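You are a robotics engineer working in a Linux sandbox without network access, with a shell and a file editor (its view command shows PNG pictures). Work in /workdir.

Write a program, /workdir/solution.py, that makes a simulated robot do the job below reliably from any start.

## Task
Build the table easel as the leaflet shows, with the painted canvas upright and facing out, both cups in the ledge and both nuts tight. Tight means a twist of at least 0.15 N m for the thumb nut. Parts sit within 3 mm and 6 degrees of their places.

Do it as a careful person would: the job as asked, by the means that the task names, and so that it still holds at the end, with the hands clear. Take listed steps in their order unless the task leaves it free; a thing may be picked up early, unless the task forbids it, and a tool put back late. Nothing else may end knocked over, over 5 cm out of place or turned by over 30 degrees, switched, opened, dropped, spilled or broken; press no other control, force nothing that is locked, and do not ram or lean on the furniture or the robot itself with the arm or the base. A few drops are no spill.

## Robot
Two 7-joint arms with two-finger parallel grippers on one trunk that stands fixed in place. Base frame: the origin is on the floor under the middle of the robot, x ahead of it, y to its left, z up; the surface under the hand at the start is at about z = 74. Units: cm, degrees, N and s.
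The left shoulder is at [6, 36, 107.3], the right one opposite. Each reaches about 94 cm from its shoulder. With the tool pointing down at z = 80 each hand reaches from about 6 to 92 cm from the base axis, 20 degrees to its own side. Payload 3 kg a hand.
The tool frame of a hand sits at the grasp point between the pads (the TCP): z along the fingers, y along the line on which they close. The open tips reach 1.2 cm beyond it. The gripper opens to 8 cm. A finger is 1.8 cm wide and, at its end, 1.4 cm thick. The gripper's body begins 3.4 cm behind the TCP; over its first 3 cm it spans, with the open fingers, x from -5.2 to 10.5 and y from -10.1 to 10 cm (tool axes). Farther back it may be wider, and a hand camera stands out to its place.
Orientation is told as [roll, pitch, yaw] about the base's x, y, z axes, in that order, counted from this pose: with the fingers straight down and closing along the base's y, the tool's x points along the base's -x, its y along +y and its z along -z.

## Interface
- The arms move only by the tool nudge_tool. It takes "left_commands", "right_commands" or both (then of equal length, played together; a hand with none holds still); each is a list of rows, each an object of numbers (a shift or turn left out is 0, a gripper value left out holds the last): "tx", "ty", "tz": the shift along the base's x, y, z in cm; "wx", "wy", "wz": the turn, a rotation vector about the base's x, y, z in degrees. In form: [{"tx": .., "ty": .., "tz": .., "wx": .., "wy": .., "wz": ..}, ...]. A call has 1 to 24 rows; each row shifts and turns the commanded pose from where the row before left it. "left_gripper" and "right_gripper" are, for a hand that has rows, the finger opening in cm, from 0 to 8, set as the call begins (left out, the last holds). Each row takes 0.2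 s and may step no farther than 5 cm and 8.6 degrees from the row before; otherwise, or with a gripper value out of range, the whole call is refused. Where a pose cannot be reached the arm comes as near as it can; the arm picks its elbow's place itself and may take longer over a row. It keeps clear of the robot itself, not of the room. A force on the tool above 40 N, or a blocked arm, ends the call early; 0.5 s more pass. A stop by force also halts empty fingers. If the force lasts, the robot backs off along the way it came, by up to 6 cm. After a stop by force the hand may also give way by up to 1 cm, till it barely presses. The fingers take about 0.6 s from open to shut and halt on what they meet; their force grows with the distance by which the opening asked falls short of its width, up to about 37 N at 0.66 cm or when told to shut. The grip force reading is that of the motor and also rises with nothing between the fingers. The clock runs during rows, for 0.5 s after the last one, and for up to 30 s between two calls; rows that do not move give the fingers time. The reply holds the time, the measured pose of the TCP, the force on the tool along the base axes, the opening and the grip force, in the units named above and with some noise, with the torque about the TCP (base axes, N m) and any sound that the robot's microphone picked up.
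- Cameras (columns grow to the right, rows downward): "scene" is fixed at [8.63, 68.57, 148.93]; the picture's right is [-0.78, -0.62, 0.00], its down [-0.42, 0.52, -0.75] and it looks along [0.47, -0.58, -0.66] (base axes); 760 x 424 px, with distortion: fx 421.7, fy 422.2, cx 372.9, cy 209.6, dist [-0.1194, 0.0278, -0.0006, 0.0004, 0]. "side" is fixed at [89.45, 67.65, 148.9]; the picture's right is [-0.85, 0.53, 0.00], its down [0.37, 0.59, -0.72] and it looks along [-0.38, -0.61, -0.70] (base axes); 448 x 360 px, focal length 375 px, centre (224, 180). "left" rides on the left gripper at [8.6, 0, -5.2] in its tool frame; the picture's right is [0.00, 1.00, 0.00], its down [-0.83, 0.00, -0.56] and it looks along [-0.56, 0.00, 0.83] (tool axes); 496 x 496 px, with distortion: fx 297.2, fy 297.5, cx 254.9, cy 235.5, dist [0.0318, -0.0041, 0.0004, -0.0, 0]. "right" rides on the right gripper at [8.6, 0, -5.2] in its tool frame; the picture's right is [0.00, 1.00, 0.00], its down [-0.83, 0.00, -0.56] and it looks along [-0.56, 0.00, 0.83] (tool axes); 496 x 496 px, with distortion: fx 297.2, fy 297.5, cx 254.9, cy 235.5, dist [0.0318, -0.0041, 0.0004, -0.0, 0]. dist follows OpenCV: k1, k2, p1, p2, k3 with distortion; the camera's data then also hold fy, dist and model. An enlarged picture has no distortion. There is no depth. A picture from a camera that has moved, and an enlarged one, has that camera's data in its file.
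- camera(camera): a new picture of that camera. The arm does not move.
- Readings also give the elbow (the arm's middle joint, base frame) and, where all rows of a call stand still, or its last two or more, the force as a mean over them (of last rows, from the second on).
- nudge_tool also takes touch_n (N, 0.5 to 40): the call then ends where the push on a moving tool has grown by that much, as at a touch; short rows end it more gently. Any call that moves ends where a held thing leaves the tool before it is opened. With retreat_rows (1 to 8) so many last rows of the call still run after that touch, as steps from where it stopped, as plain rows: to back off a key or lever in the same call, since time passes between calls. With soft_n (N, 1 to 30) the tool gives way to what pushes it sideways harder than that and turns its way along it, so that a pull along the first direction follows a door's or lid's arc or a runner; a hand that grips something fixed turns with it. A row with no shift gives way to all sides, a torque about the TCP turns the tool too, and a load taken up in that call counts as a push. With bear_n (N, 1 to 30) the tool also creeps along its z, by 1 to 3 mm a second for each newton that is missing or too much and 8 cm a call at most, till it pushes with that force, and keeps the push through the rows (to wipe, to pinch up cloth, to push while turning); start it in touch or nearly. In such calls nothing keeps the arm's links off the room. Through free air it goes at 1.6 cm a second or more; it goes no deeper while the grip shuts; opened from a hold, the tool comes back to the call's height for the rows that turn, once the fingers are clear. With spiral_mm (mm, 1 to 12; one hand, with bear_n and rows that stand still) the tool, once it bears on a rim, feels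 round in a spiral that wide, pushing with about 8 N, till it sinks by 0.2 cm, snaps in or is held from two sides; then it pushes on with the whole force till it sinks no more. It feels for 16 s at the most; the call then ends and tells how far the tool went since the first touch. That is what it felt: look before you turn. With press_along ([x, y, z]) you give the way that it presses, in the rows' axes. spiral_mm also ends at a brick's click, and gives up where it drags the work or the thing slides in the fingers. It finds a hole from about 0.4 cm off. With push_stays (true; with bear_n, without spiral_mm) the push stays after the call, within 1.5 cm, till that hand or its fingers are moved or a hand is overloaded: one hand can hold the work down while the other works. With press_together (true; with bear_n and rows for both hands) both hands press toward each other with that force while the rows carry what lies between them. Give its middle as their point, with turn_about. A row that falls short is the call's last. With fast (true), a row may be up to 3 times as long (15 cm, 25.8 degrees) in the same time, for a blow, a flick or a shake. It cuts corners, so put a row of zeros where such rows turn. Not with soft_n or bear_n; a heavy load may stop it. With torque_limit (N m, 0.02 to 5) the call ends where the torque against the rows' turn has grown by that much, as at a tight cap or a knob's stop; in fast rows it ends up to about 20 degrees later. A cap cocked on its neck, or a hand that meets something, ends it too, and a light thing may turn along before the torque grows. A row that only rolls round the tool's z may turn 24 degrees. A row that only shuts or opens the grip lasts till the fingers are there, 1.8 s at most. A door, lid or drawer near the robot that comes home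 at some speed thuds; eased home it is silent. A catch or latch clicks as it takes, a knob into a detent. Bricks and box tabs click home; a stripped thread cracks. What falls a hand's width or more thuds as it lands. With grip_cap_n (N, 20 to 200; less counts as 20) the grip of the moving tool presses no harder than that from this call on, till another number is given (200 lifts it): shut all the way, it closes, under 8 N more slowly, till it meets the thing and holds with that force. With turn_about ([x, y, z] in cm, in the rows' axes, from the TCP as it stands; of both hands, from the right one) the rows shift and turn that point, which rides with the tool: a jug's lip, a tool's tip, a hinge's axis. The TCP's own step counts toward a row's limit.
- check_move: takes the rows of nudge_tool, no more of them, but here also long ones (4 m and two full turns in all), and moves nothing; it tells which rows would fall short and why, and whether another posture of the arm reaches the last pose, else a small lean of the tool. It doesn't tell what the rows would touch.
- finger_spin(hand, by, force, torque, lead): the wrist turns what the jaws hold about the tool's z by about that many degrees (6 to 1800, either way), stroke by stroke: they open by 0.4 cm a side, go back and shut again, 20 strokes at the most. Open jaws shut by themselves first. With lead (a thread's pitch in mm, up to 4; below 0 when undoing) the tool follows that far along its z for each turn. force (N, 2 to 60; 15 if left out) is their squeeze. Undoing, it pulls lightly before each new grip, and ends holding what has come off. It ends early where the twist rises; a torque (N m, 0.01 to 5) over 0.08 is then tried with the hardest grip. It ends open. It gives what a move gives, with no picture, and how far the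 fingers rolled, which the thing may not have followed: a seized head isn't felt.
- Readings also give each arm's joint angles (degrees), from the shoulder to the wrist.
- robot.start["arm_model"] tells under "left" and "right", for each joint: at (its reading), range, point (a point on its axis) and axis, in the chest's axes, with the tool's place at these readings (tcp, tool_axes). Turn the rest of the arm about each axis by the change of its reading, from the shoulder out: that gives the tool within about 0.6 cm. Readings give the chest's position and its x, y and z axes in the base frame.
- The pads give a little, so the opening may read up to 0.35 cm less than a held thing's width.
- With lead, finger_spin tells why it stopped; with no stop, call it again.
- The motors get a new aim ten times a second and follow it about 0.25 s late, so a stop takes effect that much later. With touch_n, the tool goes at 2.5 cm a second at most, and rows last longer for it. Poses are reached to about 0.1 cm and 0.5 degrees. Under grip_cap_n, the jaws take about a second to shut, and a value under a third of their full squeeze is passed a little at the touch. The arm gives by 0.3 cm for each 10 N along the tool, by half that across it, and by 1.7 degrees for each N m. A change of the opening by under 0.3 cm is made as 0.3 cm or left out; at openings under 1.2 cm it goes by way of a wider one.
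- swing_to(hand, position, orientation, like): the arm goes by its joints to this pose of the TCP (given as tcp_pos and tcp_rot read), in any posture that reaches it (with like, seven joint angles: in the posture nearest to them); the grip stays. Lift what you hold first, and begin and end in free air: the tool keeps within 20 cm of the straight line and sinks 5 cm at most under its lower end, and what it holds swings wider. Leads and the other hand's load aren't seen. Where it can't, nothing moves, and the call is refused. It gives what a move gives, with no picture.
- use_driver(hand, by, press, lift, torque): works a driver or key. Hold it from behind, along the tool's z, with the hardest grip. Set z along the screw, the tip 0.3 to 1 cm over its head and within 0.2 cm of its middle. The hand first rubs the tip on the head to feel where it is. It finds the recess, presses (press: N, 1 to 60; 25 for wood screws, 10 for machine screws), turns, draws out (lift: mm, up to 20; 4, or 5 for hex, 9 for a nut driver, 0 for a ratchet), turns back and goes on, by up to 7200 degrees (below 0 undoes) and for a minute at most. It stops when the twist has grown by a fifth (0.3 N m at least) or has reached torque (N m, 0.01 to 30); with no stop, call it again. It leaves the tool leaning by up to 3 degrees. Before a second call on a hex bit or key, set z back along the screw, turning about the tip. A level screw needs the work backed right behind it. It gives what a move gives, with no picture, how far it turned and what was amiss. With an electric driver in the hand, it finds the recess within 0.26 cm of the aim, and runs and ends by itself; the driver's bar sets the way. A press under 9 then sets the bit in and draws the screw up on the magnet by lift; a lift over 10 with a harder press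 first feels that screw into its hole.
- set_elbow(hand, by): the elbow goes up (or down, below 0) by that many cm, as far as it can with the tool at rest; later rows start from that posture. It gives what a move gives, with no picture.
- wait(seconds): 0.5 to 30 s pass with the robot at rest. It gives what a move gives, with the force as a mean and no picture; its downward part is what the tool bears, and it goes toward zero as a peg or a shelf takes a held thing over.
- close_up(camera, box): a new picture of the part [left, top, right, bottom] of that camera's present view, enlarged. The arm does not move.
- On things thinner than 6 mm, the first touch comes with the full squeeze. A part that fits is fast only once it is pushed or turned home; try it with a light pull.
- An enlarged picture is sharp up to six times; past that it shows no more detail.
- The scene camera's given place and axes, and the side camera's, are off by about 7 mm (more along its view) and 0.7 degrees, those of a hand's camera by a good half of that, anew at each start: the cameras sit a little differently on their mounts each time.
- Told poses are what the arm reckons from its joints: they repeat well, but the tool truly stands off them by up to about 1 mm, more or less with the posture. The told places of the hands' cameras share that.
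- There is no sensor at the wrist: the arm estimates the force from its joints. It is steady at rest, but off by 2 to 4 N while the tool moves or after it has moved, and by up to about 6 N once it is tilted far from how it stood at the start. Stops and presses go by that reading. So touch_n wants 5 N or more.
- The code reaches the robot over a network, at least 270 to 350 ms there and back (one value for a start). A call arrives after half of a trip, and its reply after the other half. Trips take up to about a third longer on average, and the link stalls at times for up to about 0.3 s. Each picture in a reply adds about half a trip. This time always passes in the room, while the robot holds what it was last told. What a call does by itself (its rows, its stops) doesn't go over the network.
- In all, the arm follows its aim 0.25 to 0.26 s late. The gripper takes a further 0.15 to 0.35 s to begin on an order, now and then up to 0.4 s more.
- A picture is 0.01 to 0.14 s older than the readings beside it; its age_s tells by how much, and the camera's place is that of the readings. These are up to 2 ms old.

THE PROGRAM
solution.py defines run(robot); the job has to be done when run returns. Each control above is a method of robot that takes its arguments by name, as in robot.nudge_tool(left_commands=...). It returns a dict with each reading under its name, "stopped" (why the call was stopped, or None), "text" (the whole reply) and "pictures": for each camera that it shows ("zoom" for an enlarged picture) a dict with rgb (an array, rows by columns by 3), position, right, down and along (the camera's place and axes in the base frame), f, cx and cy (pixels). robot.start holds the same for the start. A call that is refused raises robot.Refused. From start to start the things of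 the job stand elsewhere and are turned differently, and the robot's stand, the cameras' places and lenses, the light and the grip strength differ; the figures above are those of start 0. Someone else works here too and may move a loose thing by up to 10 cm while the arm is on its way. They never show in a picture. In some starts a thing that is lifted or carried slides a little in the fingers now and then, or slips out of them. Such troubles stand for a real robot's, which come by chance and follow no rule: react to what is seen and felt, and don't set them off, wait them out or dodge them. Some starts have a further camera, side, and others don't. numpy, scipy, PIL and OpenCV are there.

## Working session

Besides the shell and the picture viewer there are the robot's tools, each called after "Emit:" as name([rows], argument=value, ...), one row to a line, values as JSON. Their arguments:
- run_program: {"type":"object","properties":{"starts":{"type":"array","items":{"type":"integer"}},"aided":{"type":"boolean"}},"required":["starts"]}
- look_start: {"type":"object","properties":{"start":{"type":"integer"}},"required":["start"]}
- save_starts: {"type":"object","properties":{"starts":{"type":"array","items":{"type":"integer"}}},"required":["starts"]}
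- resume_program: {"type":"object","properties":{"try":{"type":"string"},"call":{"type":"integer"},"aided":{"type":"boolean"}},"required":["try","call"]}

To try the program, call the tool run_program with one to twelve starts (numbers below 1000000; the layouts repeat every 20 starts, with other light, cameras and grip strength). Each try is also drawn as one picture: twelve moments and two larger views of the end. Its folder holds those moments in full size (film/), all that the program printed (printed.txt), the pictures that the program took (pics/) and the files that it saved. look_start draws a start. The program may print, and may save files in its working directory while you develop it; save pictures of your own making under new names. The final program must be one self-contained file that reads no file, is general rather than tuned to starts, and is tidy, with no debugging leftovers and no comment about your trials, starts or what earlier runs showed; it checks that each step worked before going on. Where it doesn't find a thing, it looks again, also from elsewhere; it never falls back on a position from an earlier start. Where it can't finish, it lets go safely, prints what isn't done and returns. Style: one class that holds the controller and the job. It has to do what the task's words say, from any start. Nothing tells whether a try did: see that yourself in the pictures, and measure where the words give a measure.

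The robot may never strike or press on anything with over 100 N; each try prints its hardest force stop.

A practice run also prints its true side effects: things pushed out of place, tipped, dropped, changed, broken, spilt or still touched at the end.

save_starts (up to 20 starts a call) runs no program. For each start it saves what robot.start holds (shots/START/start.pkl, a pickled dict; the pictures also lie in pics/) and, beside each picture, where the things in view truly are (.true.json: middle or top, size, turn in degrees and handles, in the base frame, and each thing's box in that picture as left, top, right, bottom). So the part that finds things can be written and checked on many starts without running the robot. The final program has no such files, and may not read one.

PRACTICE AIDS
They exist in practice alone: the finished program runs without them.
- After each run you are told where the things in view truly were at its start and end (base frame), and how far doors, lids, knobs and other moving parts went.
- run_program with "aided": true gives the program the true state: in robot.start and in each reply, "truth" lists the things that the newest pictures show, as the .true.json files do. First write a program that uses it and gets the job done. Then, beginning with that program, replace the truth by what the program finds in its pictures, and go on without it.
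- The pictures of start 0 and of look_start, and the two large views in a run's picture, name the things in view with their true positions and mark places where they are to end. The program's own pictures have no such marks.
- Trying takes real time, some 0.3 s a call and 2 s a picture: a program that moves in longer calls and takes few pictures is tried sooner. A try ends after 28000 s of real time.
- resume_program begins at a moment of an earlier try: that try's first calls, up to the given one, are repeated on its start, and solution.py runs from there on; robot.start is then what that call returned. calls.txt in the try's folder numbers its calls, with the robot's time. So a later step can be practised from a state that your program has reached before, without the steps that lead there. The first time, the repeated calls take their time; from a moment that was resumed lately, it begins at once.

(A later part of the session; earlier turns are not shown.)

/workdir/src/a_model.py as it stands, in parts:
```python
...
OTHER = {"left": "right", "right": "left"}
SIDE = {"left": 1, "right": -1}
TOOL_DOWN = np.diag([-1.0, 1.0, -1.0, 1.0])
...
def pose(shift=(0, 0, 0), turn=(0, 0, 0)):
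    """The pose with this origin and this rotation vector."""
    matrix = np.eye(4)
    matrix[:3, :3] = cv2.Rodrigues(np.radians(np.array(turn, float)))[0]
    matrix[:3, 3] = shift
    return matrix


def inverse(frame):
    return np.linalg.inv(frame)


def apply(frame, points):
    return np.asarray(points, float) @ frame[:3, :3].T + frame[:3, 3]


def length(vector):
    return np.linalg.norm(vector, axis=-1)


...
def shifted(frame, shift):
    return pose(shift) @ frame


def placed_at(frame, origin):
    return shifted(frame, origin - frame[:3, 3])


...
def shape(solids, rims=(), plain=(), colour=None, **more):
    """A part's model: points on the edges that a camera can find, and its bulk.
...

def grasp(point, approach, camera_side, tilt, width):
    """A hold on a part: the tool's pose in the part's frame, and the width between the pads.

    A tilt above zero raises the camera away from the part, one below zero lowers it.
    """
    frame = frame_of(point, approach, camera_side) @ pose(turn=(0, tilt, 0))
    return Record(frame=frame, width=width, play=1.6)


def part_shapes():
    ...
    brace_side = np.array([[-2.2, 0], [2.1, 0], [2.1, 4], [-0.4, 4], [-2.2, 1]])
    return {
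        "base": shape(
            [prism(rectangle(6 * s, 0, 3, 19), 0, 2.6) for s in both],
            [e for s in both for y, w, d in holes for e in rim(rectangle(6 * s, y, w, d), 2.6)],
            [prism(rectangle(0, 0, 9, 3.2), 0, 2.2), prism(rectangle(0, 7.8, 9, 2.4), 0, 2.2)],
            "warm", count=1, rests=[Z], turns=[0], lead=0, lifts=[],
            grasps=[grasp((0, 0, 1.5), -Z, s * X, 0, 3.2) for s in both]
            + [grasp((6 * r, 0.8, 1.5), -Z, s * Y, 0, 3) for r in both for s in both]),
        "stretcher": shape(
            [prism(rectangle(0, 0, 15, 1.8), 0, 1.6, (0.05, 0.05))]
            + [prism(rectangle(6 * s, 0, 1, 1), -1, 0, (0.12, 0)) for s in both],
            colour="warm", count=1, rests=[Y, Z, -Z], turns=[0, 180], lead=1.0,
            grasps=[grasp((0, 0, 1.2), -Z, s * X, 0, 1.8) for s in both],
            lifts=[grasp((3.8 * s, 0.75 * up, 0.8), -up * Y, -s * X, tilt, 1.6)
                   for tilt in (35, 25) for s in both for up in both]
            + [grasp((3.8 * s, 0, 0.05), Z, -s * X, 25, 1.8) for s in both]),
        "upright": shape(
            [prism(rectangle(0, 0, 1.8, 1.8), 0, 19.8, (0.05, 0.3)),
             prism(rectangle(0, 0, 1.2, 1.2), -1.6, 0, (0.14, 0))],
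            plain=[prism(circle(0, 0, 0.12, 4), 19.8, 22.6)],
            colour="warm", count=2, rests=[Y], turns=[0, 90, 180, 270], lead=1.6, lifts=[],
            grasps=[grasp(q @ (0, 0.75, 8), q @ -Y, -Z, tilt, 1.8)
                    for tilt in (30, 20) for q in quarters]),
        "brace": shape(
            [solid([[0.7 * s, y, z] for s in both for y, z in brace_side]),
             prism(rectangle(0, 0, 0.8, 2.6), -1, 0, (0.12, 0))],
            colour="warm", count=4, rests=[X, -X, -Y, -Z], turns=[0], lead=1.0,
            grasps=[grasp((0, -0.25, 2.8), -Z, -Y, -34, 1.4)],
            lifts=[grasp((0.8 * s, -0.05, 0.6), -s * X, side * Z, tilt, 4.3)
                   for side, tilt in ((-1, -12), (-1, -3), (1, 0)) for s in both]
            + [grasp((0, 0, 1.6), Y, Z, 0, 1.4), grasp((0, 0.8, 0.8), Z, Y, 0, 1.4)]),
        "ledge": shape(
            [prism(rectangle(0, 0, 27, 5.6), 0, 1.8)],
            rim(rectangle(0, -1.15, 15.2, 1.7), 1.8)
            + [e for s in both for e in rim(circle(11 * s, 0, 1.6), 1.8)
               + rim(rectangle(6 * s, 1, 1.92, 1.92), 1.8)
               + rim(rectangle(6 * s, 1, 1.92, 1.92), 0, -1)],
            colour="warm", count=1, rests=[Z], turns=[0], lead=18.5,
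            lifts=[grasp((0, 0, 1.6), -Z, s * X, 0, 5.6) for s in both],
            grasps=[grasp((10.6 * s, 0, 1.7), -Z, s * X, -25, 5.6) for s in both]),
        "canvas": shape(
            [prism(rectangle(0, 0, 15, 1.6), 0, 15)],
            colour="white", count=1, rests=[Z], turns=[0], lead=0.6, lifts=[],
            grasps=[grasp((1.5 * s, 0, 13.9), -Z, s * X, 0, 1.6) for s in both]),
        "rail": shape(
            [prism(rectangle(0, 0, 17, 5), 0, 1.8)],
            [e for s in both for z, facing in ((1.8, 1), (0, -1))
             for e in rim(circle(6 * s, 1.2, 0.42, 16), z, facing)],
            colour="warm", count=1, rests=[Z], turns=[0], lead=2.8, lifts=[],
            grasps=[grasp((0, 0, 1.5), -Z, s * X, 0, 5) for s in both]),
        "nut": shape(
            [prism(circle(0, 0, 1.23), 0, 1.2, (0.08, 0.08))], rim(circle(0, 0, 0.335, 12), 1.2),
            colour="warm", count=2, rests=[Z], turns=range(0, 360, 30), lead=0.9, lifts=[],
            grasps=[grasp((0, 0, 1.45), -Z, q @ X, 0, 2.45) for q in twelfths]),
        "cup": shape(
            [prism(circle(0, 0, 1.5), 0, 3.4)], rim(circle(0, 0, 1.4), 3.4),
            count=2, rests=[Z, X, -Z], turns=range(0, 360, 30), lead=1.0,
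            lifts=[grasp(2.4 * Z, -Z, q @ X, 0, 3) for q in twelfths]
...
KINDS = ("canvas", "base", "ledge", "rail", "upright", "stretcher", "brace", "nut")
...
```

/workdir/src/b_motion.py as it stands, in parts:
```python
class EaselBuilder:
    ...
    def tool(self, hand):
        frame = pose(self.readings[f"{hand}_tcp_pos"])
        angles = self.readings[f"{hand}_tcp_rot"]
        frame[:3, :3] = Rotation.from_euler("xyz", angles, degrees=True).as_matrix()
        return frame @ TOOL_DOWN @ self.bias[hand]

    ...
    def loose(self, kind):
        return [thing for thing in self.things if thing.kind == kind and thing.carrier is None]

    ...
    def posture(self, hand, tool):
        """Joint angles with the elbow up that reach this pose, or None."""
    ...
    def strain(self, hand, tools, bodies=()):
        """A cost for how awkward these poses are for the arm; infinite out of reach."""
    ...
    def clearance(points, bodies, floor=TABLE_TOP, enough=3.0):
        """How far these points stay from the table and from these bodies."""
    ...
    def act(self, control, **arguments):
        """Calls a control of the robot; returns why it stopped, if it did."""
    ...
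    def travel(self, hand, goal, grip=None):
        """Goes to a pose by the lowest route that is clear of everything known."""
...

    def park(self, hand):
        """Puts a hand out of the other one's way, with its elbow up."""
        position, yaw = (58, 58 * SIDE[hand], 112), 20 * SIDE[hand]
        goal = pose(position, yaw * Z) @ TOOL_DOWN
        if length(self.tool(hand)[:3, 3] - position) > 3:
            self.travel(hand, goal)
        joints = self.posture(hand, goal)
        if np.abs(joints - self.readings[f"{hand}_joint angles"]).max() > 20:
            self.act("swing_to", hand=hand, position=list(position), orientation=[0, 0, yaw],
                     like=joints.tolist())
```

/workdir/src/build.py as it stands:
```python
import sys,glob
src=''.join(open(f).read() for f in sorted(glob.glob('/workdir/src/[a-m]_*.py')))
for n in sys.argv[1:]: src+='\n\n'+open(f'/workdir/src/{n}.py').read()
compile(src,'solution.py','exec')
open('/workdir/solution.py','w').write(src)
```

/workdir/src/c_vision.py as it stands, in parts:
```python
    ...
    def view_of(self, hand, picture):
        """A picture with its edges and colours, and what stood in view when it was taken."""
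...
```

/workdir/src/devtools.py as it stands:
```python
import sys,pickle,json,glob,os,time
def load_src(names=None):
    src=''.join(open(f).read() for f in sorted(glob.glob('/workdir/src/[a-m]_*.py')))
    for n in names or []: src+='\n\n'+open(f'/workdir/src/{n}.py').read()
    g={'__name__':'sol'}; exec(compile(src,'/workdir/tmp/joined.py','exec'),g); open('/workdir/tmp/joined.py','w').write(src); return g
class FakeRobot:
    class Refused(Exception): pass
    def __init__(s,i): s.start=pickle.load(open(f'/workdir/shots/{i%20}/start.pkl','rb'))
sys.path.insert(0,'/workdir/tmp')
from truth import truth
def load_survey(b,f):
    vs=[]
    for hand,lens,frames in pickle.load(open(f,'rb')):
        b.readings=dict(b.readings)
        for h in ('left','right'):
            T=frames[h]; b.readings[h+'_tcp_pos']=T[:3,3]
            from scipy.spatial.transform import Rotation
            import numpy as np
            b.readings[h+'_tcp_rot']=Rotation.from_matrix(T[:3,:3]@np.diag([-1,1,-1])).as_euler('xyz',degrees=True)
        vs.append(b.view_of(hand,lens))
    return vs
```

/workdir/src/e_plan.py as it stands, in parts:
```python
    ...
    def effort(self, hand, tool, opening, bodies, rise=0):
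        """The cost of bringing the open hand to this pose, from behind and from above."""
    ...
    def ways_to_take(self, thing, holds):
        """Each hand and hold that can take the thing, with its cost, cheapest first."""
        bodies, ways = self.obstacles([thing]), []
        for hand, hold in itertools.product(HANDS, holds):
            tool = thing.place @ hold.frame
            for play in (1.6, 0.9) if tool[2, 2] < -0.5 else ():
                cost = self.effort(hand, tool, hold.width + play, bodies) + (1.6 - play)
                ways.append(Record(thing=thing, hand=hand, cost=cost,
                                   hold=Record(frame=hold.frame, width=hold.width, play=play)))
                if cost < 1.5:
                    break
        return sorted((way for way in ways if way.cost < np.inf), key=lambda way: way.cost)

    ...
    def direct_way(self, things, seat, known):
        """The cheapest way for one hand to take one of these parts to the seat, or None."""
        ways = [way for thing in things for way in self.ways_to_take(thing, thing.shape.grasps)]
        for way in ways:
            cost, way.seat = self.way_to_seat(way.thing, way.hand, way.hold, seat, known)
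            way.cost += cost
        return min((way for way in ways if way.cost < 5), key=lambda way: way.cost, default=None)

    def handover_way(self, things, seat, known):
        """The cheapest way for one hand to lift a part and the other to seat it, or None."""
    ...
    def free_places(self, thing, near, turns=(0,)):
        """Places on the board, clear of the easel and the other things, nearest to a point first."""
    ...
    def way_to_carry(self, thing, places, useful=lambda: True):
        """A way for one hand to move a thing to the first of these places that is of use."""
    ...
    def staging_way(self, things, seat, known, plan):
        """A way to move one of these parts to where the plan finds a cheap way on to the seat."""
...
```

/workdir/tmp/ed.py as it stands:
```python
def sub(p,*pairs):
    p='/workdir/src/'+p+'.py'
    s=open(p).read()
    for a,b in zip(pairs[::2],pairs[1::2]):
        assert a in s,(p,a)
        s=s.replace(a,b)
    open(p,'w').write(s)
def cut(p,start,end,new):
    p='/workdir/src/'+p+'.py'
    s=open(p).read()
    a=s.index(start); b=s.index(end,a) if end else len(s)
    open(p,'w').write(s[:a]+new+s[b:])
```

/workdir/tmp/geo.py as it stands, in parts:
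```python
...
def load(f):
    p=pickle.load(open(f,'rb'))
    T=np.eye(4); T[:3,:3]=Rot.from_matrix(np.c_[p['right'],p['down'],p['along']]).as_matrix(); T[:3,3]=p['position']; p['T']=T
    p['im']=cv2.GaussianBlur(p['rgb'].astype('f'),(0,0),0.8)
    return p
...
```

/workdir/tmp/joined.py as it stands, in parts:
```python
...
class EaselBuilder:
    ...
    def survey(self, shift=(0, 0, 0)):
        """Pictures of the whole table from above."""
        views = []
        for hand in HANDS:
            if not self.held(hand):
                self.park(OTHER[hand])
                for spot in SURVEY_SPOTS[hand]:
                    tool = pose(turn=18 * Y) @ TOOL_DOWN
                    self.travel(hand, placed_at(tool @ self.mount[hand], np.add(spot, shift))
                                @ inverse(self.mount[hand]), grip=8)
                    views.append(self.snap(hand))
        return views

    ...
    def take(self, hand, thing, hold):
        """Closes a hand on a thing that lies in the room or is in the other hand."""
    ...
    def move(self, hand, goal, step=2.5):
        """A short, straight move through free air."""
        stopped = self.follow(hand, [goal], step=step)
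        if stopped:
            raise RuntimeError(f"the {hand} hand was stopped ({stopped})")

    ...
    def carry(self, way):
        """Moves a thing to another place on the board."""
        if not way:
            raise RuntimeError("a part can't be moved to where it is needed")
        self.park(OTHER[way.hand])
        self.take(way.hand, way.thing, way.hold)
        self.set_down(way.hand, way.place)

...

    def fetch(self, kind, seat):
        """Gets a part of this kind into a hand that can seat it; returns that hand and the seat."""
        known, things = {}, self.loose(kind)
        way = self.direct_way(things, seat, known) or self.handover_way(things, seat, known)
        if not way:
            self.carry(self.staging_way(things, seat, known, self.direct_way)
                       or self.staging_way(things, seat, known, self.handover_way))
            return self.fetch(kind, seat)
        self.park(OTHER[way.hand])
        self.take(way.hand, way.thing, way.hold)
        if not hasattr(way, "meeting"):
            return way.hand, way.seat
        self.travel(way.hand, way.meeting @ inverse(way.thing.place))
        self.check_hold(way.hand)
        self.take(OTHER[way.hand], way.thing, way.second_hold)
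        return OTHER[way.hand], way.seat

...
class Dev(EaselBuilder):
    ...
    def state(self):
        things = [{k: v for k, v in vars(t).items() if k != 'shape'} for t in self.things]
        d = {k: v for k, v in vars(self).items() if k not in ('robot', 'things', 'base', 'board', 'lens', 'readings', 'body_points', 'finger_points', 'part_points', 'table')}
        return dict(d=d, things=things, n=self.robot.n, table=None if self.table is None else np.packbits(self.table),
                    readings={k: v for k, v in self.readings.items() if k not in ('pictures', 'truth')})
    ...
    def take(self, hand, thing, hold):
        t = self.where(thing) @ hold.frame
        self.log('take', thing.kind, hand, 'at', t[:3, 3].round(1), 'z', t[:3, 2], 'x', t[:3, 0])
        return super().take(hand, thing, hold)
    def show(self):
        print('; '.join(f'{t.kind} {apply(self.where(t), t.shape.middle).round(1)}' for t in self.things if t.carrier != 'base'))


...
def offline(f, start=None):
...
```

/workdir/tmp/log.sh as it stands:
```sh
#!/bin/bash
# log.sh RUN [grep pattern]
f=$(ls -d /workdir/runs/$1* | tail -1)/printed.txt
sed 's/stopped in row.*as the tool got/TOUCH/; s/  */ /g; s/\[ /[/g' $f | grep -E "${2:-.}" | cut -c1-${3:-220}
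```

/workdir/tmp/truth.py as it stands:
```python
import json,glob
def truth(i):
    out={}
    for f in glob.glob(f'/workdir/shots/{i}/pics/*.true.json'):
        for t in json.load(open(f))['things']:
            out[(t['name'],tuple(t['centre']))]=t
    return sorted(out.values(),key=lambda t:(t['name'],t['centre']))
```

```bash
cd /workdir && tmp/log.sh 020 | head -24 | cut -c1-250; head -30 runs/020_start10/calls.txt | cut -c1-160 | tail -5; sed -n '505,522p' runs/020_start10/calls.txt | cut -c1-200
```

```text
[494] take rail right at [61.4 -9.7 76.4] z [0. -0. -1.] x [0. -1. 0.]
[497] fit rail@None v497 sup [0.04] n=3 d [-0.1 -0.11 -0.01] [-0.1 -0. 0.2] sd [0.03 0.3 0.14]
[497] fit rail@None v497 sup [0.04] n=3 d [-0.99 -0.07 -0. ] [-0.2 -0.1 2.9] sd [0.04 0.19 0.14]
Trouble: the rail is not where it was expected.
[522] fit base@None v505 sup [0.8 0.85 0.86] n=232 d [-0.17 -0. -0.03] [-0.3 -0. 0.2] sd [0.02 0.02 0.03]
[522] fit rail@None v519 sup [0.13 0.1 0.08] n=28 d [-0.06 0.03 -0.01] [0. -0.1 -0.3] sd [0.03 0.08 0.05]
[522] fit nut@None v511 sup [1. 0.75 0.89] n=358 d [0.07 -0.12 -0.11] [-0.1 -0.1 -0.1] sd [0.02 0.02 0.04]
[522] fit nut@None v519 sup [0.79 0.85 0.85] n=341 d [0.04 -0.01 -0.08] [-0. -0.3 -0. ] sd [0.02 0.02 0.04]
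Trouble: a part can't be moved to where it is needed.
[531] cannot follow left to [54. 20. 113.] top 113 left hand would fall short: row 2, 3, 4, 5, 6, 7, 8, 9, 10, 11 (row 2: joint 4 at its end (1 is at the shoulder); short by 0.9 cm and 0.0 degrees; another posture of the
[532] cannot follow left to [54. 20. 113.] top 117 left hand would fall short: row 1, 2 (row 1: the arm is stretched; short by 2.0 cm and 0.0 degrees; another posture of the arm reaches the last pose)
[533] cannot follow left to [54. 20. 113.] top 121 left hand would fall short: row 1, 2, 3 (row 1: the arm is stretched; short by 2.7 cm and 0.0 degrees; another posture of the arm reaches the last pose)
[534] cannot follow left to [54. 20. 113.] top 125 left hand would fall short: row 1, 2, 3, 4 (row 1: the arm is stretched; short by 3.0 cm and 0.0 degrees; another posture of the arm reaches the last pose)
[535] cannot follow left to [54. 20. 113.] top 129 left hand would fall short: row 1, 2, 3, 4, 5 (row 1: the arm is stretched; short by 3.2 cm and 0.0 degrees; another posture of the arm reaches the last pose)
[536] cannot follow left to [54. 20. 113.] top 133 left hand would fall short: row 1, 2, 3, 4, 5, 6, 7 (row 1: the arm is stretched; short by 5.8 cm and 0.0 degrees; another posture of the arm reaches the last pose)
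Trouble: the left hand has no clear route.
[537] cannot follow left to [58. 58. 112.] top 113 left hand would fall short: row 2, 3, 4, 5, 6, 7, 8 (row 2: joint 4 at its end (1 is at the shoulder); short by 1.6 cm and 2.0 degrees; another posture of the arm reache
[538] cannot follow left to [58. 58. 112.] top 116 left hand would fall short: row 1 (row 1: the arm is stretched; short by 2.8 cm and 0.0 degrees; another posture of the arm reaches the last pose)
[539] cannot follow left to [58. 58. 112.] top 120 left hand would fall short: row 1, 2, 3 (row 1: the arm is stretched; short by 2.3 cm and 0.0 degrees; another posture of the arm reaches the last pose)
[540] cannot follow left to [58. 58. 112.] top 124 left hand would fall short: row 1, 2, 3, 4 (row 1: the arm is stretched; short by 2.7 cm and 0.0 degrees; another posture of the arm reaches the last pose)
[541] cannot follow left to [58. 58. 112.] top 128 left hand would fall short: row 1, 2, 3, 4, 5 (row 1: the arm is stretched; short by 3.0 cm and 0.0 degrees; another posture of the arm reaches the last pose)
[542] cannot follow left to [58. 58. 112.] top 132 left hand would fall short: row 1, 2, 3, 4, 5, 6 (row 1: the arm is stretched; short by 3.2 cm and 0.0 degrees; another posture of the arm reaches the last pose)
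Trouble: the left hand has no clear route.
[543] cannot follow left to [58. 58. 112.] top 113 left hand would fall short: row 2, 3, 4, 5, 6, 7, 8 (row 2: joint 4 at its end (1 is at the shoulder); short by 1.6 cm and 2.0 degrees; another posture of the arm reache
26 51.4 s nudge_tool
27 51.7 s close_up
28 52.4 s check_move
29 55.5 s nudge_tool
30 55.9 s close_up
505 1019.2 s close_up
506 1019.8 s check_move
507 1022.6 s nudge_tool
508 1023.0 s close_up
509 1023.6 s check_move
510 1027.0 s nudge_tool
511 1027.4 s close_up
512 1028.0 s check_move
513 1032.2 s nudge_tool
514 1032.6 s check_move
515 1036.7 s nudge_tool
516 1037.0 s close_up
517 1037.6 s check_move
518 1040.5 s nudge_tool
519 1040.8 s close_up
520 1041.4 s check_move
521 1044.5 s nudge_tool
522 1044.8 s close_up
```

```bash
cd /workdir && ls runs/020_start10/*.pkl; cat > tmp/t14.py <<'E'
import sys; sys.path.insert(0,'src')
from devtools import *
globals().update(load_src(['x_dev']))
vs=[]
for f in sorted(glob.glob('runs/020_start10/v*.pkl')):
    b=offline(f); hand,pic,_=pickle.load(open(f,'rb')); v=b.view_of(hand,pic); vs.append(v)
    print(f[-8:],hand,b.tool(hand)[:3,3],np.array(b.readings[hand+'_joint angles']).round(),b.posture(hand,b.tool(hand)).round(),b.readings[hand+'_elbow'])
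b.show()
print(b.arms['left']['range'])
cv2.imwrite('tmp/a.png',np.vstack([np.hstack([v.lens['rgb'][::-1,::-1,::-1] for v in vs[i:i+3]]) for i in (1,4)]))
E
python3 tmp/t14.py
```

```text
runs/020_start10/v497.pkl
runs/020_start10/v505.pkl
runs/020_start10/v508.pkl
runs/020_start10/v511.pkl
runs/020_start10/v516.pkl
runs/020_start10/v519.pkl
runs/020_start10/v522.pkl
runs/020_start10/v527.pkl
runs/020_start10/v530.pkl
v497.pkl right [61.44 -9.63 84.34] [ 22.  30.   4. 113.  -3.  38. -63.] [ 25.  30.   0. 113.   0.  37. -65.] [27.1, -26.98, 130.61]
v505.pkl left [ 48.64  46.02 113.33] [-41. -12.  27. 118.   1.  90. -15.] [-12. -10.   1. 118.  -3.  90. -11.] [9.11, 33.8, 139.7]
v508.pkl left [ 68.65  38.06 113.28] [-25.  30.  34.  69. -14. 103.   7.] [ -2.  27.  -0.  70.  -0. 102.  -2.] [27.8, 41.11, 131.1]
v511.pkl left [ 48.65  13.98 113.41] [-20.  -5.  43. 111.  10.  89.  20.] [ 25.  -4.  -1. 111.   7.  89.  23.] [10.99, 31.9, 139.3]
v516.pkl right [ 48.63 -19.96 113.39] [ 17.  -7.   1. 116.   6.  89.  17.] [ 19.  -7.  -1. 115.   5.  89.  17.] [9.9, -34.7, 139.73]
v519.pkl right [ 68.52 -26.01 113.31] [ 10.  28.  -3.  67.   4. 102.   7.] [  8.  28.   1.  68.   2. 102.   8.] [28.0, -32.39, 131.19]
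v522.pkl right [ 63.66  -2.88 112.4 ] [ 25.  35.   4.  59.   6. 102.  29.] [ 26.  35.   2.  59.   7. 102.  29.] [28.32, -25.1, 128.49]
v527.pkl left [ 53.72  52.01 113.37] [-37.   1.  21. 105.  -5.  91. -15.] [-17.   1.   0. 106.  -5.  91. -16.] [14.41, 38.68, 138.7]Traceback (most recent call last):
  File "/workdir/tmp/t14.py", line 7, in <module>
    print(f[-8:],hand,b.tool(hand)[:3,3],np.array(b.readings[hand+'_joint angles']).round(),b.posture(hand,b.tool(hand)).round(),b.readings[hand+'_elbow'])
                                                                                            ^^^^^^^^^^^^^^^^^^^^^^^^^^^^^^^^^^
AttributeError: 'NoneType' object has no attribute 'round'
```

View /workdir/tmp/a.png

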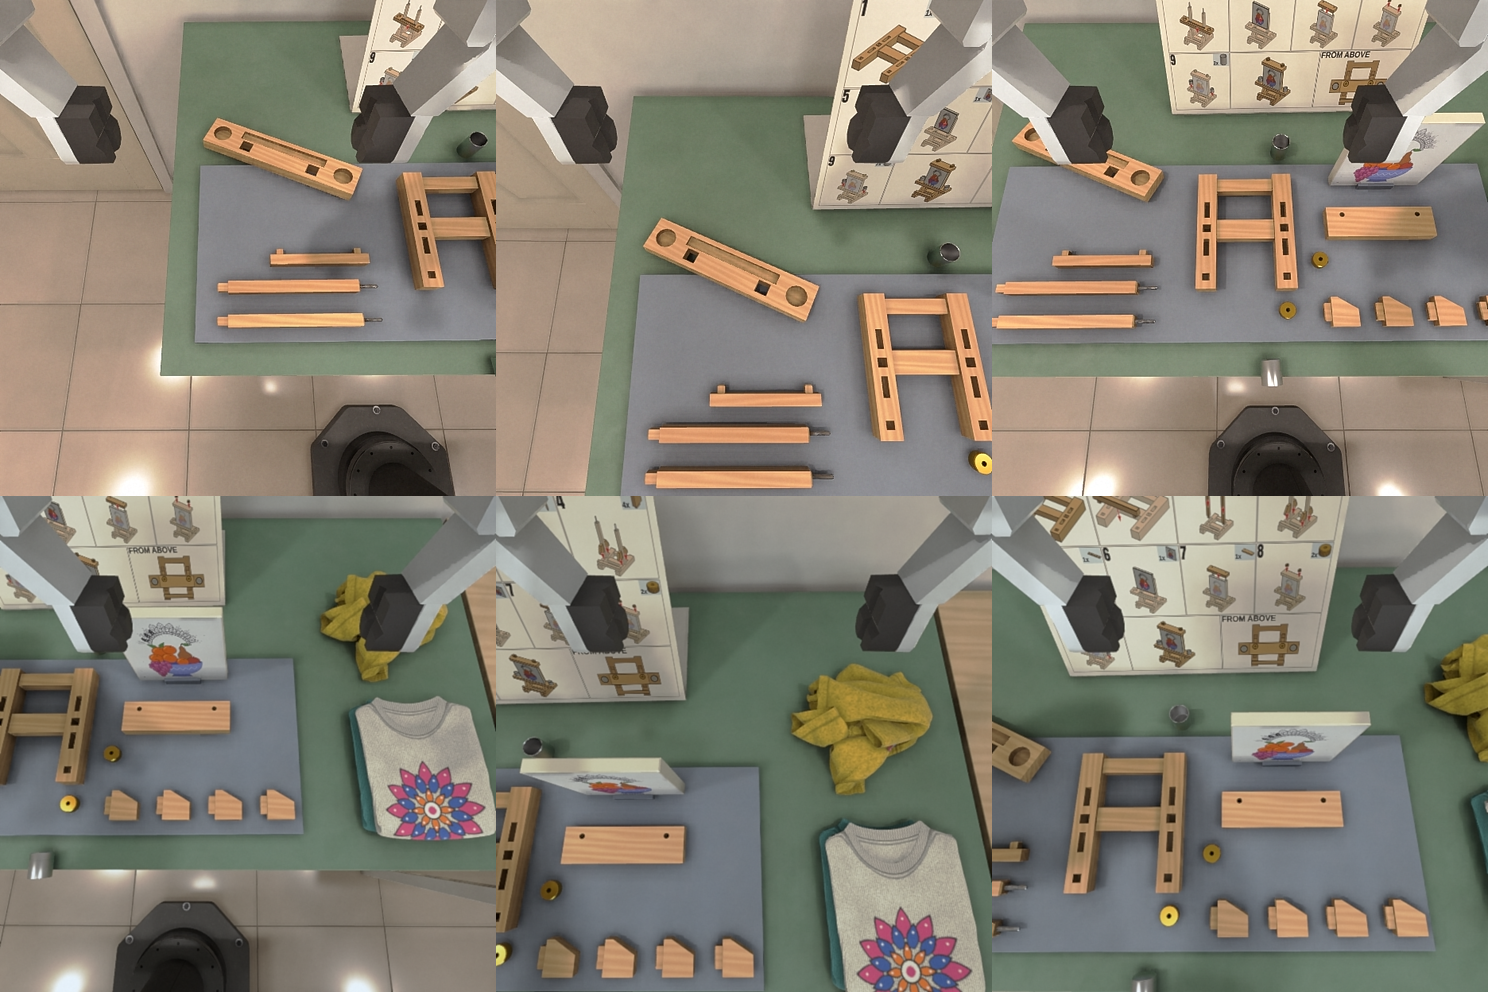

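```bash
cd /workdir && cat > tmp/t14.py <<'E'
import sys; sys.path.insert(0,'src')
from devtools import *
globals().update(load_src(['x_dev']))
vs=[]
for f in sorted(glob.glob('runs/020_start10/v*.pkl')):
    b=offline(f); hand,pic,_=pickle.load(open(f,'rb')); v=b.view_of(hand,pic); vs.append(v)
print(b.readings['left_joint angles'],b.arms['left']['range'])
b.show()
pickle.dump((b.state(),0),open('runs/020_start10/st.pkl','wb'))
cv2.imwrite('tmp/a.png',np.hstack([v.lens['rgb'][::-1,::-1,::-1] for v in vs[3:7]]))
E
python3 tmp/t14.py; python3 tmp/plan.py runs/020_start10/st.pkl 9 9
```

```text
[-8.6, 55.0, 10.2, 21.8, -10.1, 121.3, -5.7] [[-164.0, 164.0], [-99.0, 99.0], [-164.0, 164.0], [6.0, 174.0], [-164.0, 164.0], [-33.0, 179.0], [-209.0, 119.0]]
board [57.9 11.9 74.4]; leaflet [94.6  4.4 87.2]; base [53.7 14.8 76.3]; nut [54.  -6.1 75.5]; nut [ 54.1 -12.1  75.5]; rail [58.3 -5.3 75.8]
9 rail NONE
   left z [ 0. -0. -1.] {'board': 0.28, 'nut': -0.59} [ 38.  46.  -0.  98.  -0.  36. -52.] 0.00 inf inf
   left z [ 0. -0. -1.] {'board': 0.28, 'nut': -0.59} [ 57.  49. -21.  97.  25.  39. 113.] 0.89 1.87 inf
   right z [ 0. -0. -1.] {'board': 0.28, 'nut': -0.59} [ 45.  40. -14. 112.  18.  30. 109.] 0.64 1.38 inf
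   right z [ 0. -0. -1.] {'board': 0.28, 'nut': -0.59} [ 30.  39.  -0. 113.  -0.  29. -59.] 0.01 0.76 inf
  place
   left z [-0.  0. -1.] {} [ 25.  -0.  -0. 132.  -0.  49. -65.] 0.42 0.42 0.74
   left z [-0.  0. -1.] {} None inf inf inf
   right z [-0.  0. -1.] {} None inf inf inf
   right z [-0.  0. -1.] {} [ 47.  29.   0.  90.   0.  61. -43.] 0.00 0.00 0.32
10 nut left 1.89 [ 54.07 -12.11] [0. 0. 0.] 2.4s
11 nut right 2.34 [53.99 -6.13] [0. 0. 0.] 1.7s
```

View /workdir/tmp/a.png

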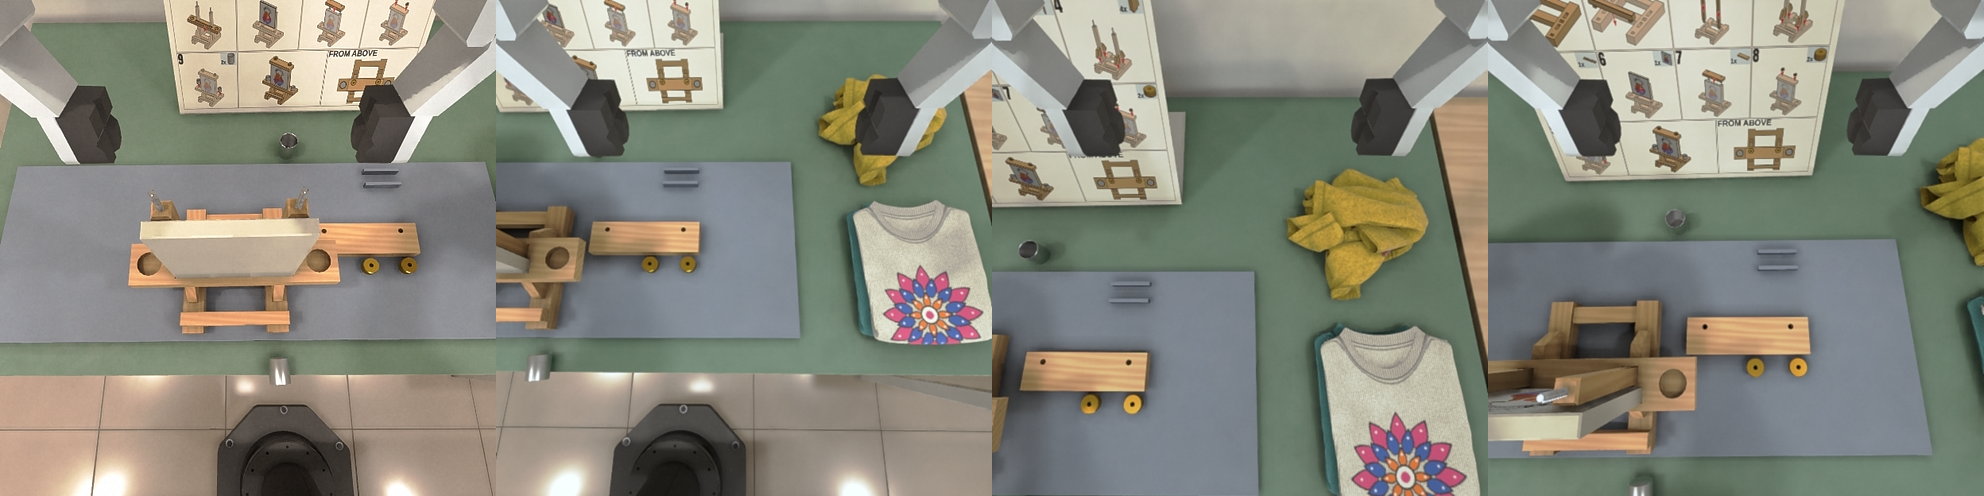

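```bash
cd /workdir && PYTHONPATH=tmp python3 - <<'E'
from ed import *
sub('a_model','''def grasp(point, approach, camera_side, tilt, width):''','''def grasp(point, approach, camera_side, tilt, width, dislike=0):''',
'''width=width, play=1.6)''','''width=width, play=1.6, dislike=dislike)''',
'''            + [grasp((6 * r, 0.8, 1.5), -Z, s * Y, 0, 3) for r in both for s in both]),''',
'''            + [grasp((6 * r, y, 1.5), -Z, s * Y, 0, 3, 0.2) for r in both for s in both
               for y in (-3, 3.4)]),''',
'''            + [grasp((3.8 * s, 0, 0.05), Z, -s * X, 25, 1.8) for s in both]),''',
'''            + [grasp((x, 0.75 * up, 0.8), -up * Y, s * X, 0, 1.6)
               for x in (-3, 0, 3) for s in both for up in both]
            + [grasp((3.8 * s, 0, 0.05), Z, -s * X, 25, 1.8) for s in both]),''',
'''lead=1.6, lifts=[],''','''lead=1.6,
            lifts=[grasp((0, 0.75, z), -Y, s * Z, 0, 1.8, abs(z - 10) / 10)
                   for z in (5, 10, 15) for s in both],''',
'''            + [grasp((0, 0, 1.6), Y, Z, 0, 1.4), grasp((0, 0.8, 0.8), Z, Y, 0, 1.4)]),''',
'''            + [grasp((0.8 * s, 0.45, 1.5), -s * X, r * Y, 0, 5, 0.5) for s in both for r in both]
            + [grasp((0, 0, 1.6), Y, Z, 0, 1.4), grasp((0, 0.8, 0.8), Z, Y, 0, 1.4)]),''',
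'''lifts=[grasp((0, 0, 1.6), -Z, s * X, 0, 5.6) for s in both],''','''lifts=[grasp((x, 0, 1.6), -Z, s * X, 0, 5.6, abs(x) / 10)
                   for x in (-8, -4, 0, 4, 8) for s in both],''',
'''grasps=[grasp((0, 0, 1.5), -Z, s * X, 0, 5) for s in both]),''','''grasps=[grasp((x, 0, 1.5), -Z, s * X, 0, 5, abs(x) / 5)
                    for x in (-4, -2, 0, 2, 4) for s in both]),''')
sub('e_plan','''cost = self.effort(hand, tool, hold.width + play, bodies) + (1.6 - play)
                ways.append(Record(thing=thing, hand=hand, cost=cost,
                                   hold=Record(frame=hold.frame, width=hold.width, play=play)))''',
'''cost = self.effort(hand, tool, hold.width + play, bodies) + (1.6 - play)
                ways.append(Record(thing=thing, hand=hand, cost=cost + hold.dislike,
                                   hold=Record(**{**vars(hold), "play": play})))''')
open('src/e_plan.py','a').write('''
    def clearing_way(self, things):
        """A way to move a part that lies close to one of these to a free place."""
        bodies = [body for thing in things for body in self.bodies(thing.shape.solids, thing.place)]
        gaps = [(self.clearance(apply(other.place, self.part_points[kind]), bodies, 0, 5), other)
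                for kind in KINDS[2:] for other in self.loose(kind) if kind != things[0].kind]
        for gap, other in sorted(gaps, key=lambda pair: pair[0]):
            way = gap < 4.5 and self.way_to_carry(other, self.free_places(other, other.place[:3, 3]))
            if way:
                return way
        return None
''')
cut('f_handle','    def fetch','        self.park(OTHER[way.hand])\n        self.take(way.hand, way.thing, way.hold)\n        if not has','''    def fetch(self, kind, seat):
        """Gets a part of this kind into a hand that can seat it; returns that hand and the seat."""
        things = self.loose(kind)
        if not things:
            raise RuntimeError(f"no {kind} was found")
        for _ in range(4):
            known = {}
            way = self.direct_way(things, seat, known) or self.handover_way(things, seat, known)
            if way:
                break
            self.carry(self.staging_way(things, seat, known, self.direct_way)
                       or self.staging_way(things, seat, known, self.handover_way)
                       or self.clearing_way(things))
        else:
            raise RuntimeError(f"there is no way to take the {kind}")
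''')
sub('d_find','''                    tool = pose(turn=18 * Y) @ TOOL_DOWN
                    self.travel(hand, placed_at(tool @ self.mount[hand], np.add(spot, shift))
                                @ inverse(self.mount[hand]), grip=8)
''','''                    camera = pose(turn=18 * Y) @ TOOL_DOWN @ self.mount[hand]
                    tool = placed_at(camera, np.add(spot, shift)) @ inverse(self.mount[hand])
                    while self.strain(hand, [tool]) > 0.3 and tool[0, 3] > 50:
                        tool = shifted(tool, -2 * X)
                    self.travel(hand, tool, grip=8)
''')
cut('b_motion','    def park',None,'''    def park(self, hand):
        """Puts a hand out of the other one's way, with its elbow up."""
        position, yaw = (58, 58 * SIDE[hand], 112), 20 * SIDE[hand]
        goal = pose(position, yaw * Z) @ TOOL_DOWN
        joints = self.posture(hand, goal)
        try:
            if length(self.tool(hand)[:3, 3] - position) > 3:
                self.travel(hand, goal)
        except RuntimeError:
            self.move(hand, shifted(self.tool(hand), max(0, 110 - self.tool(hand)[2, 3]) * Z))
        if np.abs(joints - self.readings[f"{hand}_joint angles"]).max() > 20:
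            self.act("swing_to", hand=hand, position=list(position), orientation=[0, 0, yaw],
                     like=joints.tolist())
''')
E
python3 tmp/plan.py runs/020_start10/st.pkl 9 10 2>&1 | cut -c1-150 | head -60; python3 src/build.py x_dev x_run1
```

```text
9 rail right 1.78 [58.34 -5.26] [0. 0. 0.] 0.6s
10 nut left 1.89 [ 54.07 -12.11] [0. 0. 0.] 1.8s
   left z [-0.  0. -1.] {'board': 0.25} [  45.   48.    0.   94.    0.   38. -135.] 0.00 0.00 0.30
   left z [-0.  0. -1.] {'board': 0.25} [  45.   48.    0.   94.    0.   38. -105.] 0.00 0.00 0.27
   left z [-0.  0. -1.] {'board': 0.25} [ 45.  48.   0.  94.   0.  38. -75.] 0.00 0.00 0.13
   left z [-0.  0. -1.] {'board': 0.25} [ 45.  48.   0.  94.   0.  38. -45.] 0.00 0.00 0.16
   left z [-0.  0. -1.] {'board': 0.25} [ 45.  48.   0.  94.   0.  38. -15.] 0.00 0.00 0.13
   left z [-0.  0. -1.] {'board': 0.25} [45. 48.  0. 94.  0. 38. 15.] 0.00 0.00 0.26
   left z [-0.  0. -1.] {'board': 0.25} [45. 48.  0. 94.  0. 38. 45.] 0.00 0.00 0.30
   left z [-0.  0. -1.] {'board': 0.25} [45. 48.  0. 94.  0. 38. 75.] 0.00 0.00 0.27
   left z [-0.  0. -1.] {'board': 0.25} [ 49.  48.  -4.  94.   5.  38. 102.] 0.30 0.30 0.45
   left z [-0.  0. -1.] {'board': 0.25} [ 73.  55. -32.  92.  39.  45. 113.] 1.01 1.01 1.23
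   left z [-0.  0. -1.] {'board': 0.25} [  41.   48.    4.   94.   -5.   38. -192.] 0.31 0.31 0.46
   left z [-0.  0. -1.] {'board': 0.25} [  45.   48.    0.   94.    0.   38. -165.] 0.00 0.00 0.26
   right z [-0.  0. -1.] {'board': 0.25} [  26.   31.    0.  128.    0.   21. -153.] 0.29 0.29 0.66
   right z [-0.  0. -1.] {'board': 0.25} [  26.   31.    0.  128.    0.   21. -183.] 0.36 0.36 0.71
   right z [-0.  0. -1.] {'board': 0.25} [  10.   33.   14.  127.  -20.   22. -199.] 0.91 0.91 1.37
   right z [-0.  0. -1.] {'board': 0.25} [ 38.  32. -10. 127.  15.  22. 106.] 0.78 0.78 1.21
   right z [-0.  0. -1.] {'board': 0.25} [ 26.  31.   0. 128.   0.  21.  87.] 0.29 0.29 0.50
   right z [-0.  0. -1.] {'board': 0.25} [ 26.  31.   0. 128.   0.  21.  57.] 0.29 0.29 0.62
   right z [-0.  0. -1.] {'board': 0.25} [ 26.  31.   0. 128.   0.  21.  27.] 0.29 0.29 0.66
   right z [-0.  0. -1.] {'board': 0.25} [ 26.  31.   0. 128.   0.  21.  -3.] 0.29 0.29 0.63
   right z [-0.  0. -1.] {'board': 0.25} [ 26.  31.   0. 128.   0.  21. -33.] 0.29 0.29 0.49
   right z [-0.  0. -1.] {'board': 0.25} [ 26.  31.   0. 128.   0.  21. -63.] 0.29 0.29 0.49
   right z [-0.  0. -1.] {'board': 0.25} [ 26.  31.   0. 128.   0.  21. -93.] 0.29 0.29 0.49
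   right z [-0.  0. -1.] {'board': 0.25} [  26.   31.    0.  128.    0.   21. -123.] 0.29 0.29 0.62
  place
   left z [-0.  0. -1.] {'rail': 0.25} None inf inf inf
   left z [-0.  0. -1.] {'rail': 0.25} None inf inf inf
   left z [-0.  0. -1.] {'rail': 0.25} [  30.    4.   -0.  123.   -0.   53. -180.] 0.19 0.19 1.79
   left z [-0.  0. -1.] {'rail': 0.25} [  30.    4.   -0.  123.   -0.   53. -150.] 0.16 0.16 1.76
   left z [-0.  0. -1.] {'rail': 0.25} [  30.    4.   -0.  123.   -0.   53. -120.] 0.16 0.16 1.76
   left z [-0.  0. -1.] {'rail': 0.25} [ 30.   4.  -0. 123.  -0.  53. -90.] 0.16 0.16 1.76
   left z [-0.  0. -1.] {'rail': 0.25} [ 30.   4.  -0. 123.  -0.  53. -60.] 0.16 0.16 1.76
   left z [-0.  0. -1.] {'rail': 0.25} [ 30.   4.  -0. 123.  -0.  53. -30.] 0.16 0.16 1.76
   left z [-0.  0. -1.] {'rail': 0.25} [ 30.   4.  -0. 123.  -0.  53.   0.] 0.16 0.16 1.76
   left z [-0.  0. -1.] {'rail': 0.25} [ 30.   4.  -0. 123.  -0.  53.  30.] 0.16 0.16 1.76
   left z [-0.  0. -1.] {'rail': 0.25} [ 30.   4.  -0. 123.  -0.  53.  60.] 0.16 0.16 1.76
   left z [-0.  0. -1.] {'rail': 0.25} [ 30.   4.  -0. 123.  -0.  53.  90.] 0.19 0.19 1.79
   right z [-0.  0. -1.] {'rail': 0.25} [ 43.  22.   0.  99.   0.  60. -47.] 0.00 0.00 1.60
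   right z [-0.  0. -1.] {'rail': 0.25} [ 43.  22.   0.  99.   0.  60. -77.] 0.00 0.00 1.60
   right z [-0.  0. -1.] {'rail': 0.25} [  43.   22.    0.   99.    0.   60. -107.] 0.00 0.00 1.60
   right z [-0.  0. -1.] {'rail': 0.25} [  43.   22.    0.   99.    0.   60. -137.] 0.00 0.00 1.60
   right z [-0.  0. -1.] {'rail': 0.25} [  43.   22.    0.   99.    0.   60. -167.] 0.00 0.00 1.60
   right z [-0.  0. -1.] {'rail': 0.25} [  39.   22.    5.   99.   -2.   60. -196.] 0.44 0.44 2.05
   right z [-0.  0. -1.] {'rail': 0.25} None inf inf inf
   right z [-0.  0. -1.] {'rail': 0.25} [ 45.  22.  -3.  99.   1.  60. 102.] 0.29 0.29 1.89
   right z [-0.  0. -1.] {'rail': 0.25} [43. 22.  0. 99.  0. 60. 73.] 0.00 0.00 1.60
   right z [-0.  0. -1.] {'rail': 0.25} [43. 22.  0. 99.  0. 60. 43.] 0.00 0.00 1.60
   right z [-0.  0. -1.] {'rail': 0.25} [43. 22.  0. 99.  0. 60. 13.] 0.00 0.00 1.60
   right z [-0.  0. -1.] {'rail': 0.25} [ 43.  22.   0.  99.   0.  60. -17.] 0.00 0.00 1.60
11 nut right 2.34 [53.99 -6.13] [0. 0. 0.] 1.6s
```

Emit:
resume_program(try="runs/019_start10", call=493)

```text
start 10: the program ran to its end; ended at 1467 s after 271 calls; force stops 0; side effects: easel rail is still touched; picture: runs/021_start10/film.png
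truly, at the start (base frame, cm): easel base middle [60.1, 12.1, 76.2], turned -90.0 degrees; front stretcher middle [55.6, 34.0, 75.8], turned -90.0 degrees; upright middle [45.9, 37.5, 75.8], turned -155.0 degrees; corner brace middle [47.4, -2.0, 75.6], turned -110.0 degrees; corner brace middle [47.4, -9.7, 75.6], turned -110.0 degrees; upright middle [50.9, 37.5, 75.8], turned -155.0 degrees; corner brace middle [47.5, -17.4, 75.6], turned -110.0 degrees; corner brace middle [47.5, -25.1, 75.6], turned -110.0 degrees; canvas ledge middle [73.7, 39.2, 75.7], turned 65.0 degrees; painted canvas middle [69.7, -9.9, 82.4], turned -90.0 degrees; clamp rail middle [61.5, -9.4, 75.8], turned -90.0 degrees; dipper cup middle [75.9, 5.8, 75.7], turned 18.0 degrees; dipper cup middle [39.0, 8.6, 75.5], turned 93.0 degrees; thumb nut middle [47.6, 5.9, 75.5], turned -43.0 degrees; thumb nut middle [55.4, 0.4, 75.5], turned -7.0 degrees; long grey parts board middle [58.1, 12.1, 75.0], turned -90.0 degrees
truly, at the end (base frame, cm): easel base middle [53.6, 14.9, 76.2], turned -89.0 degrees; front stretcher middle [46.0, 14.8, 77.8], turned 91.0 degrees; upright middle [53.6, 20.9, 88.0], turned -179.0 degrees; corner brace middle [56.7, 21.0, 79.0], turned -89.0 degrees; corner brace middle [56.9, 8.9, 79.0], turned -90.0 degrees; upright middle [53.8, 8.9, 88.0], turned -89.0 degrees; corner brace middle [50.4, 20.9, 79.0], turned 90.0 degrees; corner brace middle [50.6, 8.9, 79.0], turned 90.0 degrees; canvas ledge middle [52.7, 14.9, 82.4], turned -89.0 degrees; painted canvas middle [51.6, 14.9, 90.2], turned 91.0 degrees; clamp rail middle [49.0, 14.7, 107.9], turned -89.0 degrees; dipper cup middle [75.9, 5.8, 75.7], turned 18.0 degrees; dipper cup middle [39.0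, 8.6, 75.5], turned 93.0 degrees; thumb nut middle [54.2, -11.9, 75.5], turned -45.0 degrees; thumb nut middle [54.2, -6.1, 75.5], turned -8.0 degrees; long grey parts board middle [58.1, 12.1, 75.0], turned -90.0 degrees
0.]
[716]   fit base@None v716 sup [0.8 0.  0. ] n=23 d [ 0.02 -0.03  0.01] [ 0.   0.  -0.1] sd [0.05 0.04 0.07]
[716]   fit stud@base v716 sup [0 0 0] n=0 d [0. 0. 0.] [0. 0. 0.] sd 
[716]   fit stud@base v716 sup [0 0 0] n=0 d [0. 0. 0.] [0. 0. 0.] sd 
Trouble: the stud is not where it was expected.
[720]   fit rail@right v720 sup [0.97] n=81 d [-0.    0.   -0.01] [-0.  0.  0.] sd [0. 0. 0.]
[722]   nudge_tool right {'touch_n': 5} -> stopped in row 7 (right hand): the force on the tool changed by as much as was asked; the commanded pose now lies on the row's line, as far along as the tool got F [-0.1, -2.7, 0.8] at [ 64.11 -14.13  76.49] op 4.98
[748]   fit base@None v742 sup [0.63 0.89 0.64] n=186 d [-0.11 -0.01 -0.14] [ 0.3 -0.6 -0.1] sd [0.02 0.02 0.03]
[748]   fit rail@None v748 sup [0.93 0.99 0.73] n=245 d [ 0.04 -0.24  0.03] [-0.4 -1.   0. ] sd [0.03 0.02 0.03]
[748]   fit nut@None v745 sup [0.81 0.88 0.88] n=359 d [ 0.08 -0.14 -0.06] [ 0.3 -0.4  0.1] sd [0.02 0.02 0.04]
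[748]   fit nut@None v748 sup [0.79 0.9  0.59] n=307 d [ 0.01 -0.05 -0.02] [ 0.1 -0.   0.1] sd [0.02 0.02 0.04]
[748] take rail right at [ 64.  -14.1  76.4] z [ 0. -0. -1.] x [ 0.01 -1.    0.  ]
[751]   fit rail@None v751 sup [0.88] n=67 d [ 0.04 -0.05  0.09] [ 0.  -0.2 -0. ] sd [0.01 0.   0.01]
[751]   fit rail@None v751 sup [0.88] n=67 d [ 0.04 -0.05  0.09] [ 0.  -0.2 -0.1] sd [0.01 0.   0.01]
[753]   fit rail@None v753 sup [0.77 0.88] n=132 d [-0.02  0.03  0.02] [-0.1  0.3  0. ] sd [0.   0.   0.01]
[753]   fit rail@None v753 sup [0.76 0.87] n=131 d [-0.02  0.03  0.01] [-0.   0.3  0. ] sd [0.   0.   0.01]
[755]   nudge_tool right {'touch_n': 8} -> None F [-0.9, -1.2, 0.2] at [ 64.09 -14.1   76.55] op 6.58
[758]   fit rail@right v758 sup [0.93] n=80 d [-0.09  0.07 -0.03] [ 0.2  0.1 -0.2] sd [0. 0. 0.]
[762]   fit rail@right v762 sup [0.94] n=81 d [ 0.   -0.01  0.01] [ 0.1 -0.   0. ] sd [0. 0. 0.]
[764]   fit base@None v764 sup [0.86 0.   0.  ] n=26 d [-0.01  0.01  0.02] [ 0. -0. -0.] sd [0.05 0.04 0.06]
[764]   fit stud@base v764 sup [0 0 0] n=0 d [0. 0. 0.] [0. 0. 0.] sd 
[764]   fit stud@base v764 sup [0 0 0] n=0 d [0. 0. 0.] [0. 0. 0.] sd 
Trouble: the stud is not where it was expected.
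Traceback (most recent call last):
  File "solution.py", line 1565, in run
    b.persist(b.mount_part, kind, seat); b.checkpoint(str(i + 1))
    ~~~~~~~~~^^^^^^^^^^^^^^^^^^^^^^^^^^
  File "solution.py", line 1451, in persist
    raise RuntimeError("too many tries")
RuntimeError: too many tries
```

```bash
cd /workdir && cat > tmp/views.py <<'E'
# views.py RUN cols n1 n2 ... : montage of views (overlay if there is one)
import sys,glob,pickle,os,cv2,numpy as np
d=sorted(glob.glob(f'/workdir/runs/{sys.argv[1]}*'))[-1]; cols=int(sys.argv[2]); ims=[]; S=min(560,1680//cols)
for n in sys.argv[3:]:
    f=f'{d}/o{int(n):03d}.png'
    im=cv2.imread(f) if os.path.exists(f) else pickle.load(open(f'{d}/v{int(n):03d}.pkl','rb'))[1]['rgb'][:,:,::-1]
    im=cv2.resize(np.ascontiguousarray(im[::-1,::-1]),(S,S),interpolation=cv2.INTER_AREA); cv2.putText(im,n,(3,14),0,.5,(0,0,255)); ims.append(im)
while len(ims)%cols: ims.append(ims[0]*0)
cv2.imwrite('/workdir/tmp/a.png',np.vstack([np.hstack(ims[i:i+cols]) for i in range(0,len(ims),cols)]))
E
python3 tmp/views.py 021 3 761 763 764
```

```text
(no output)
```

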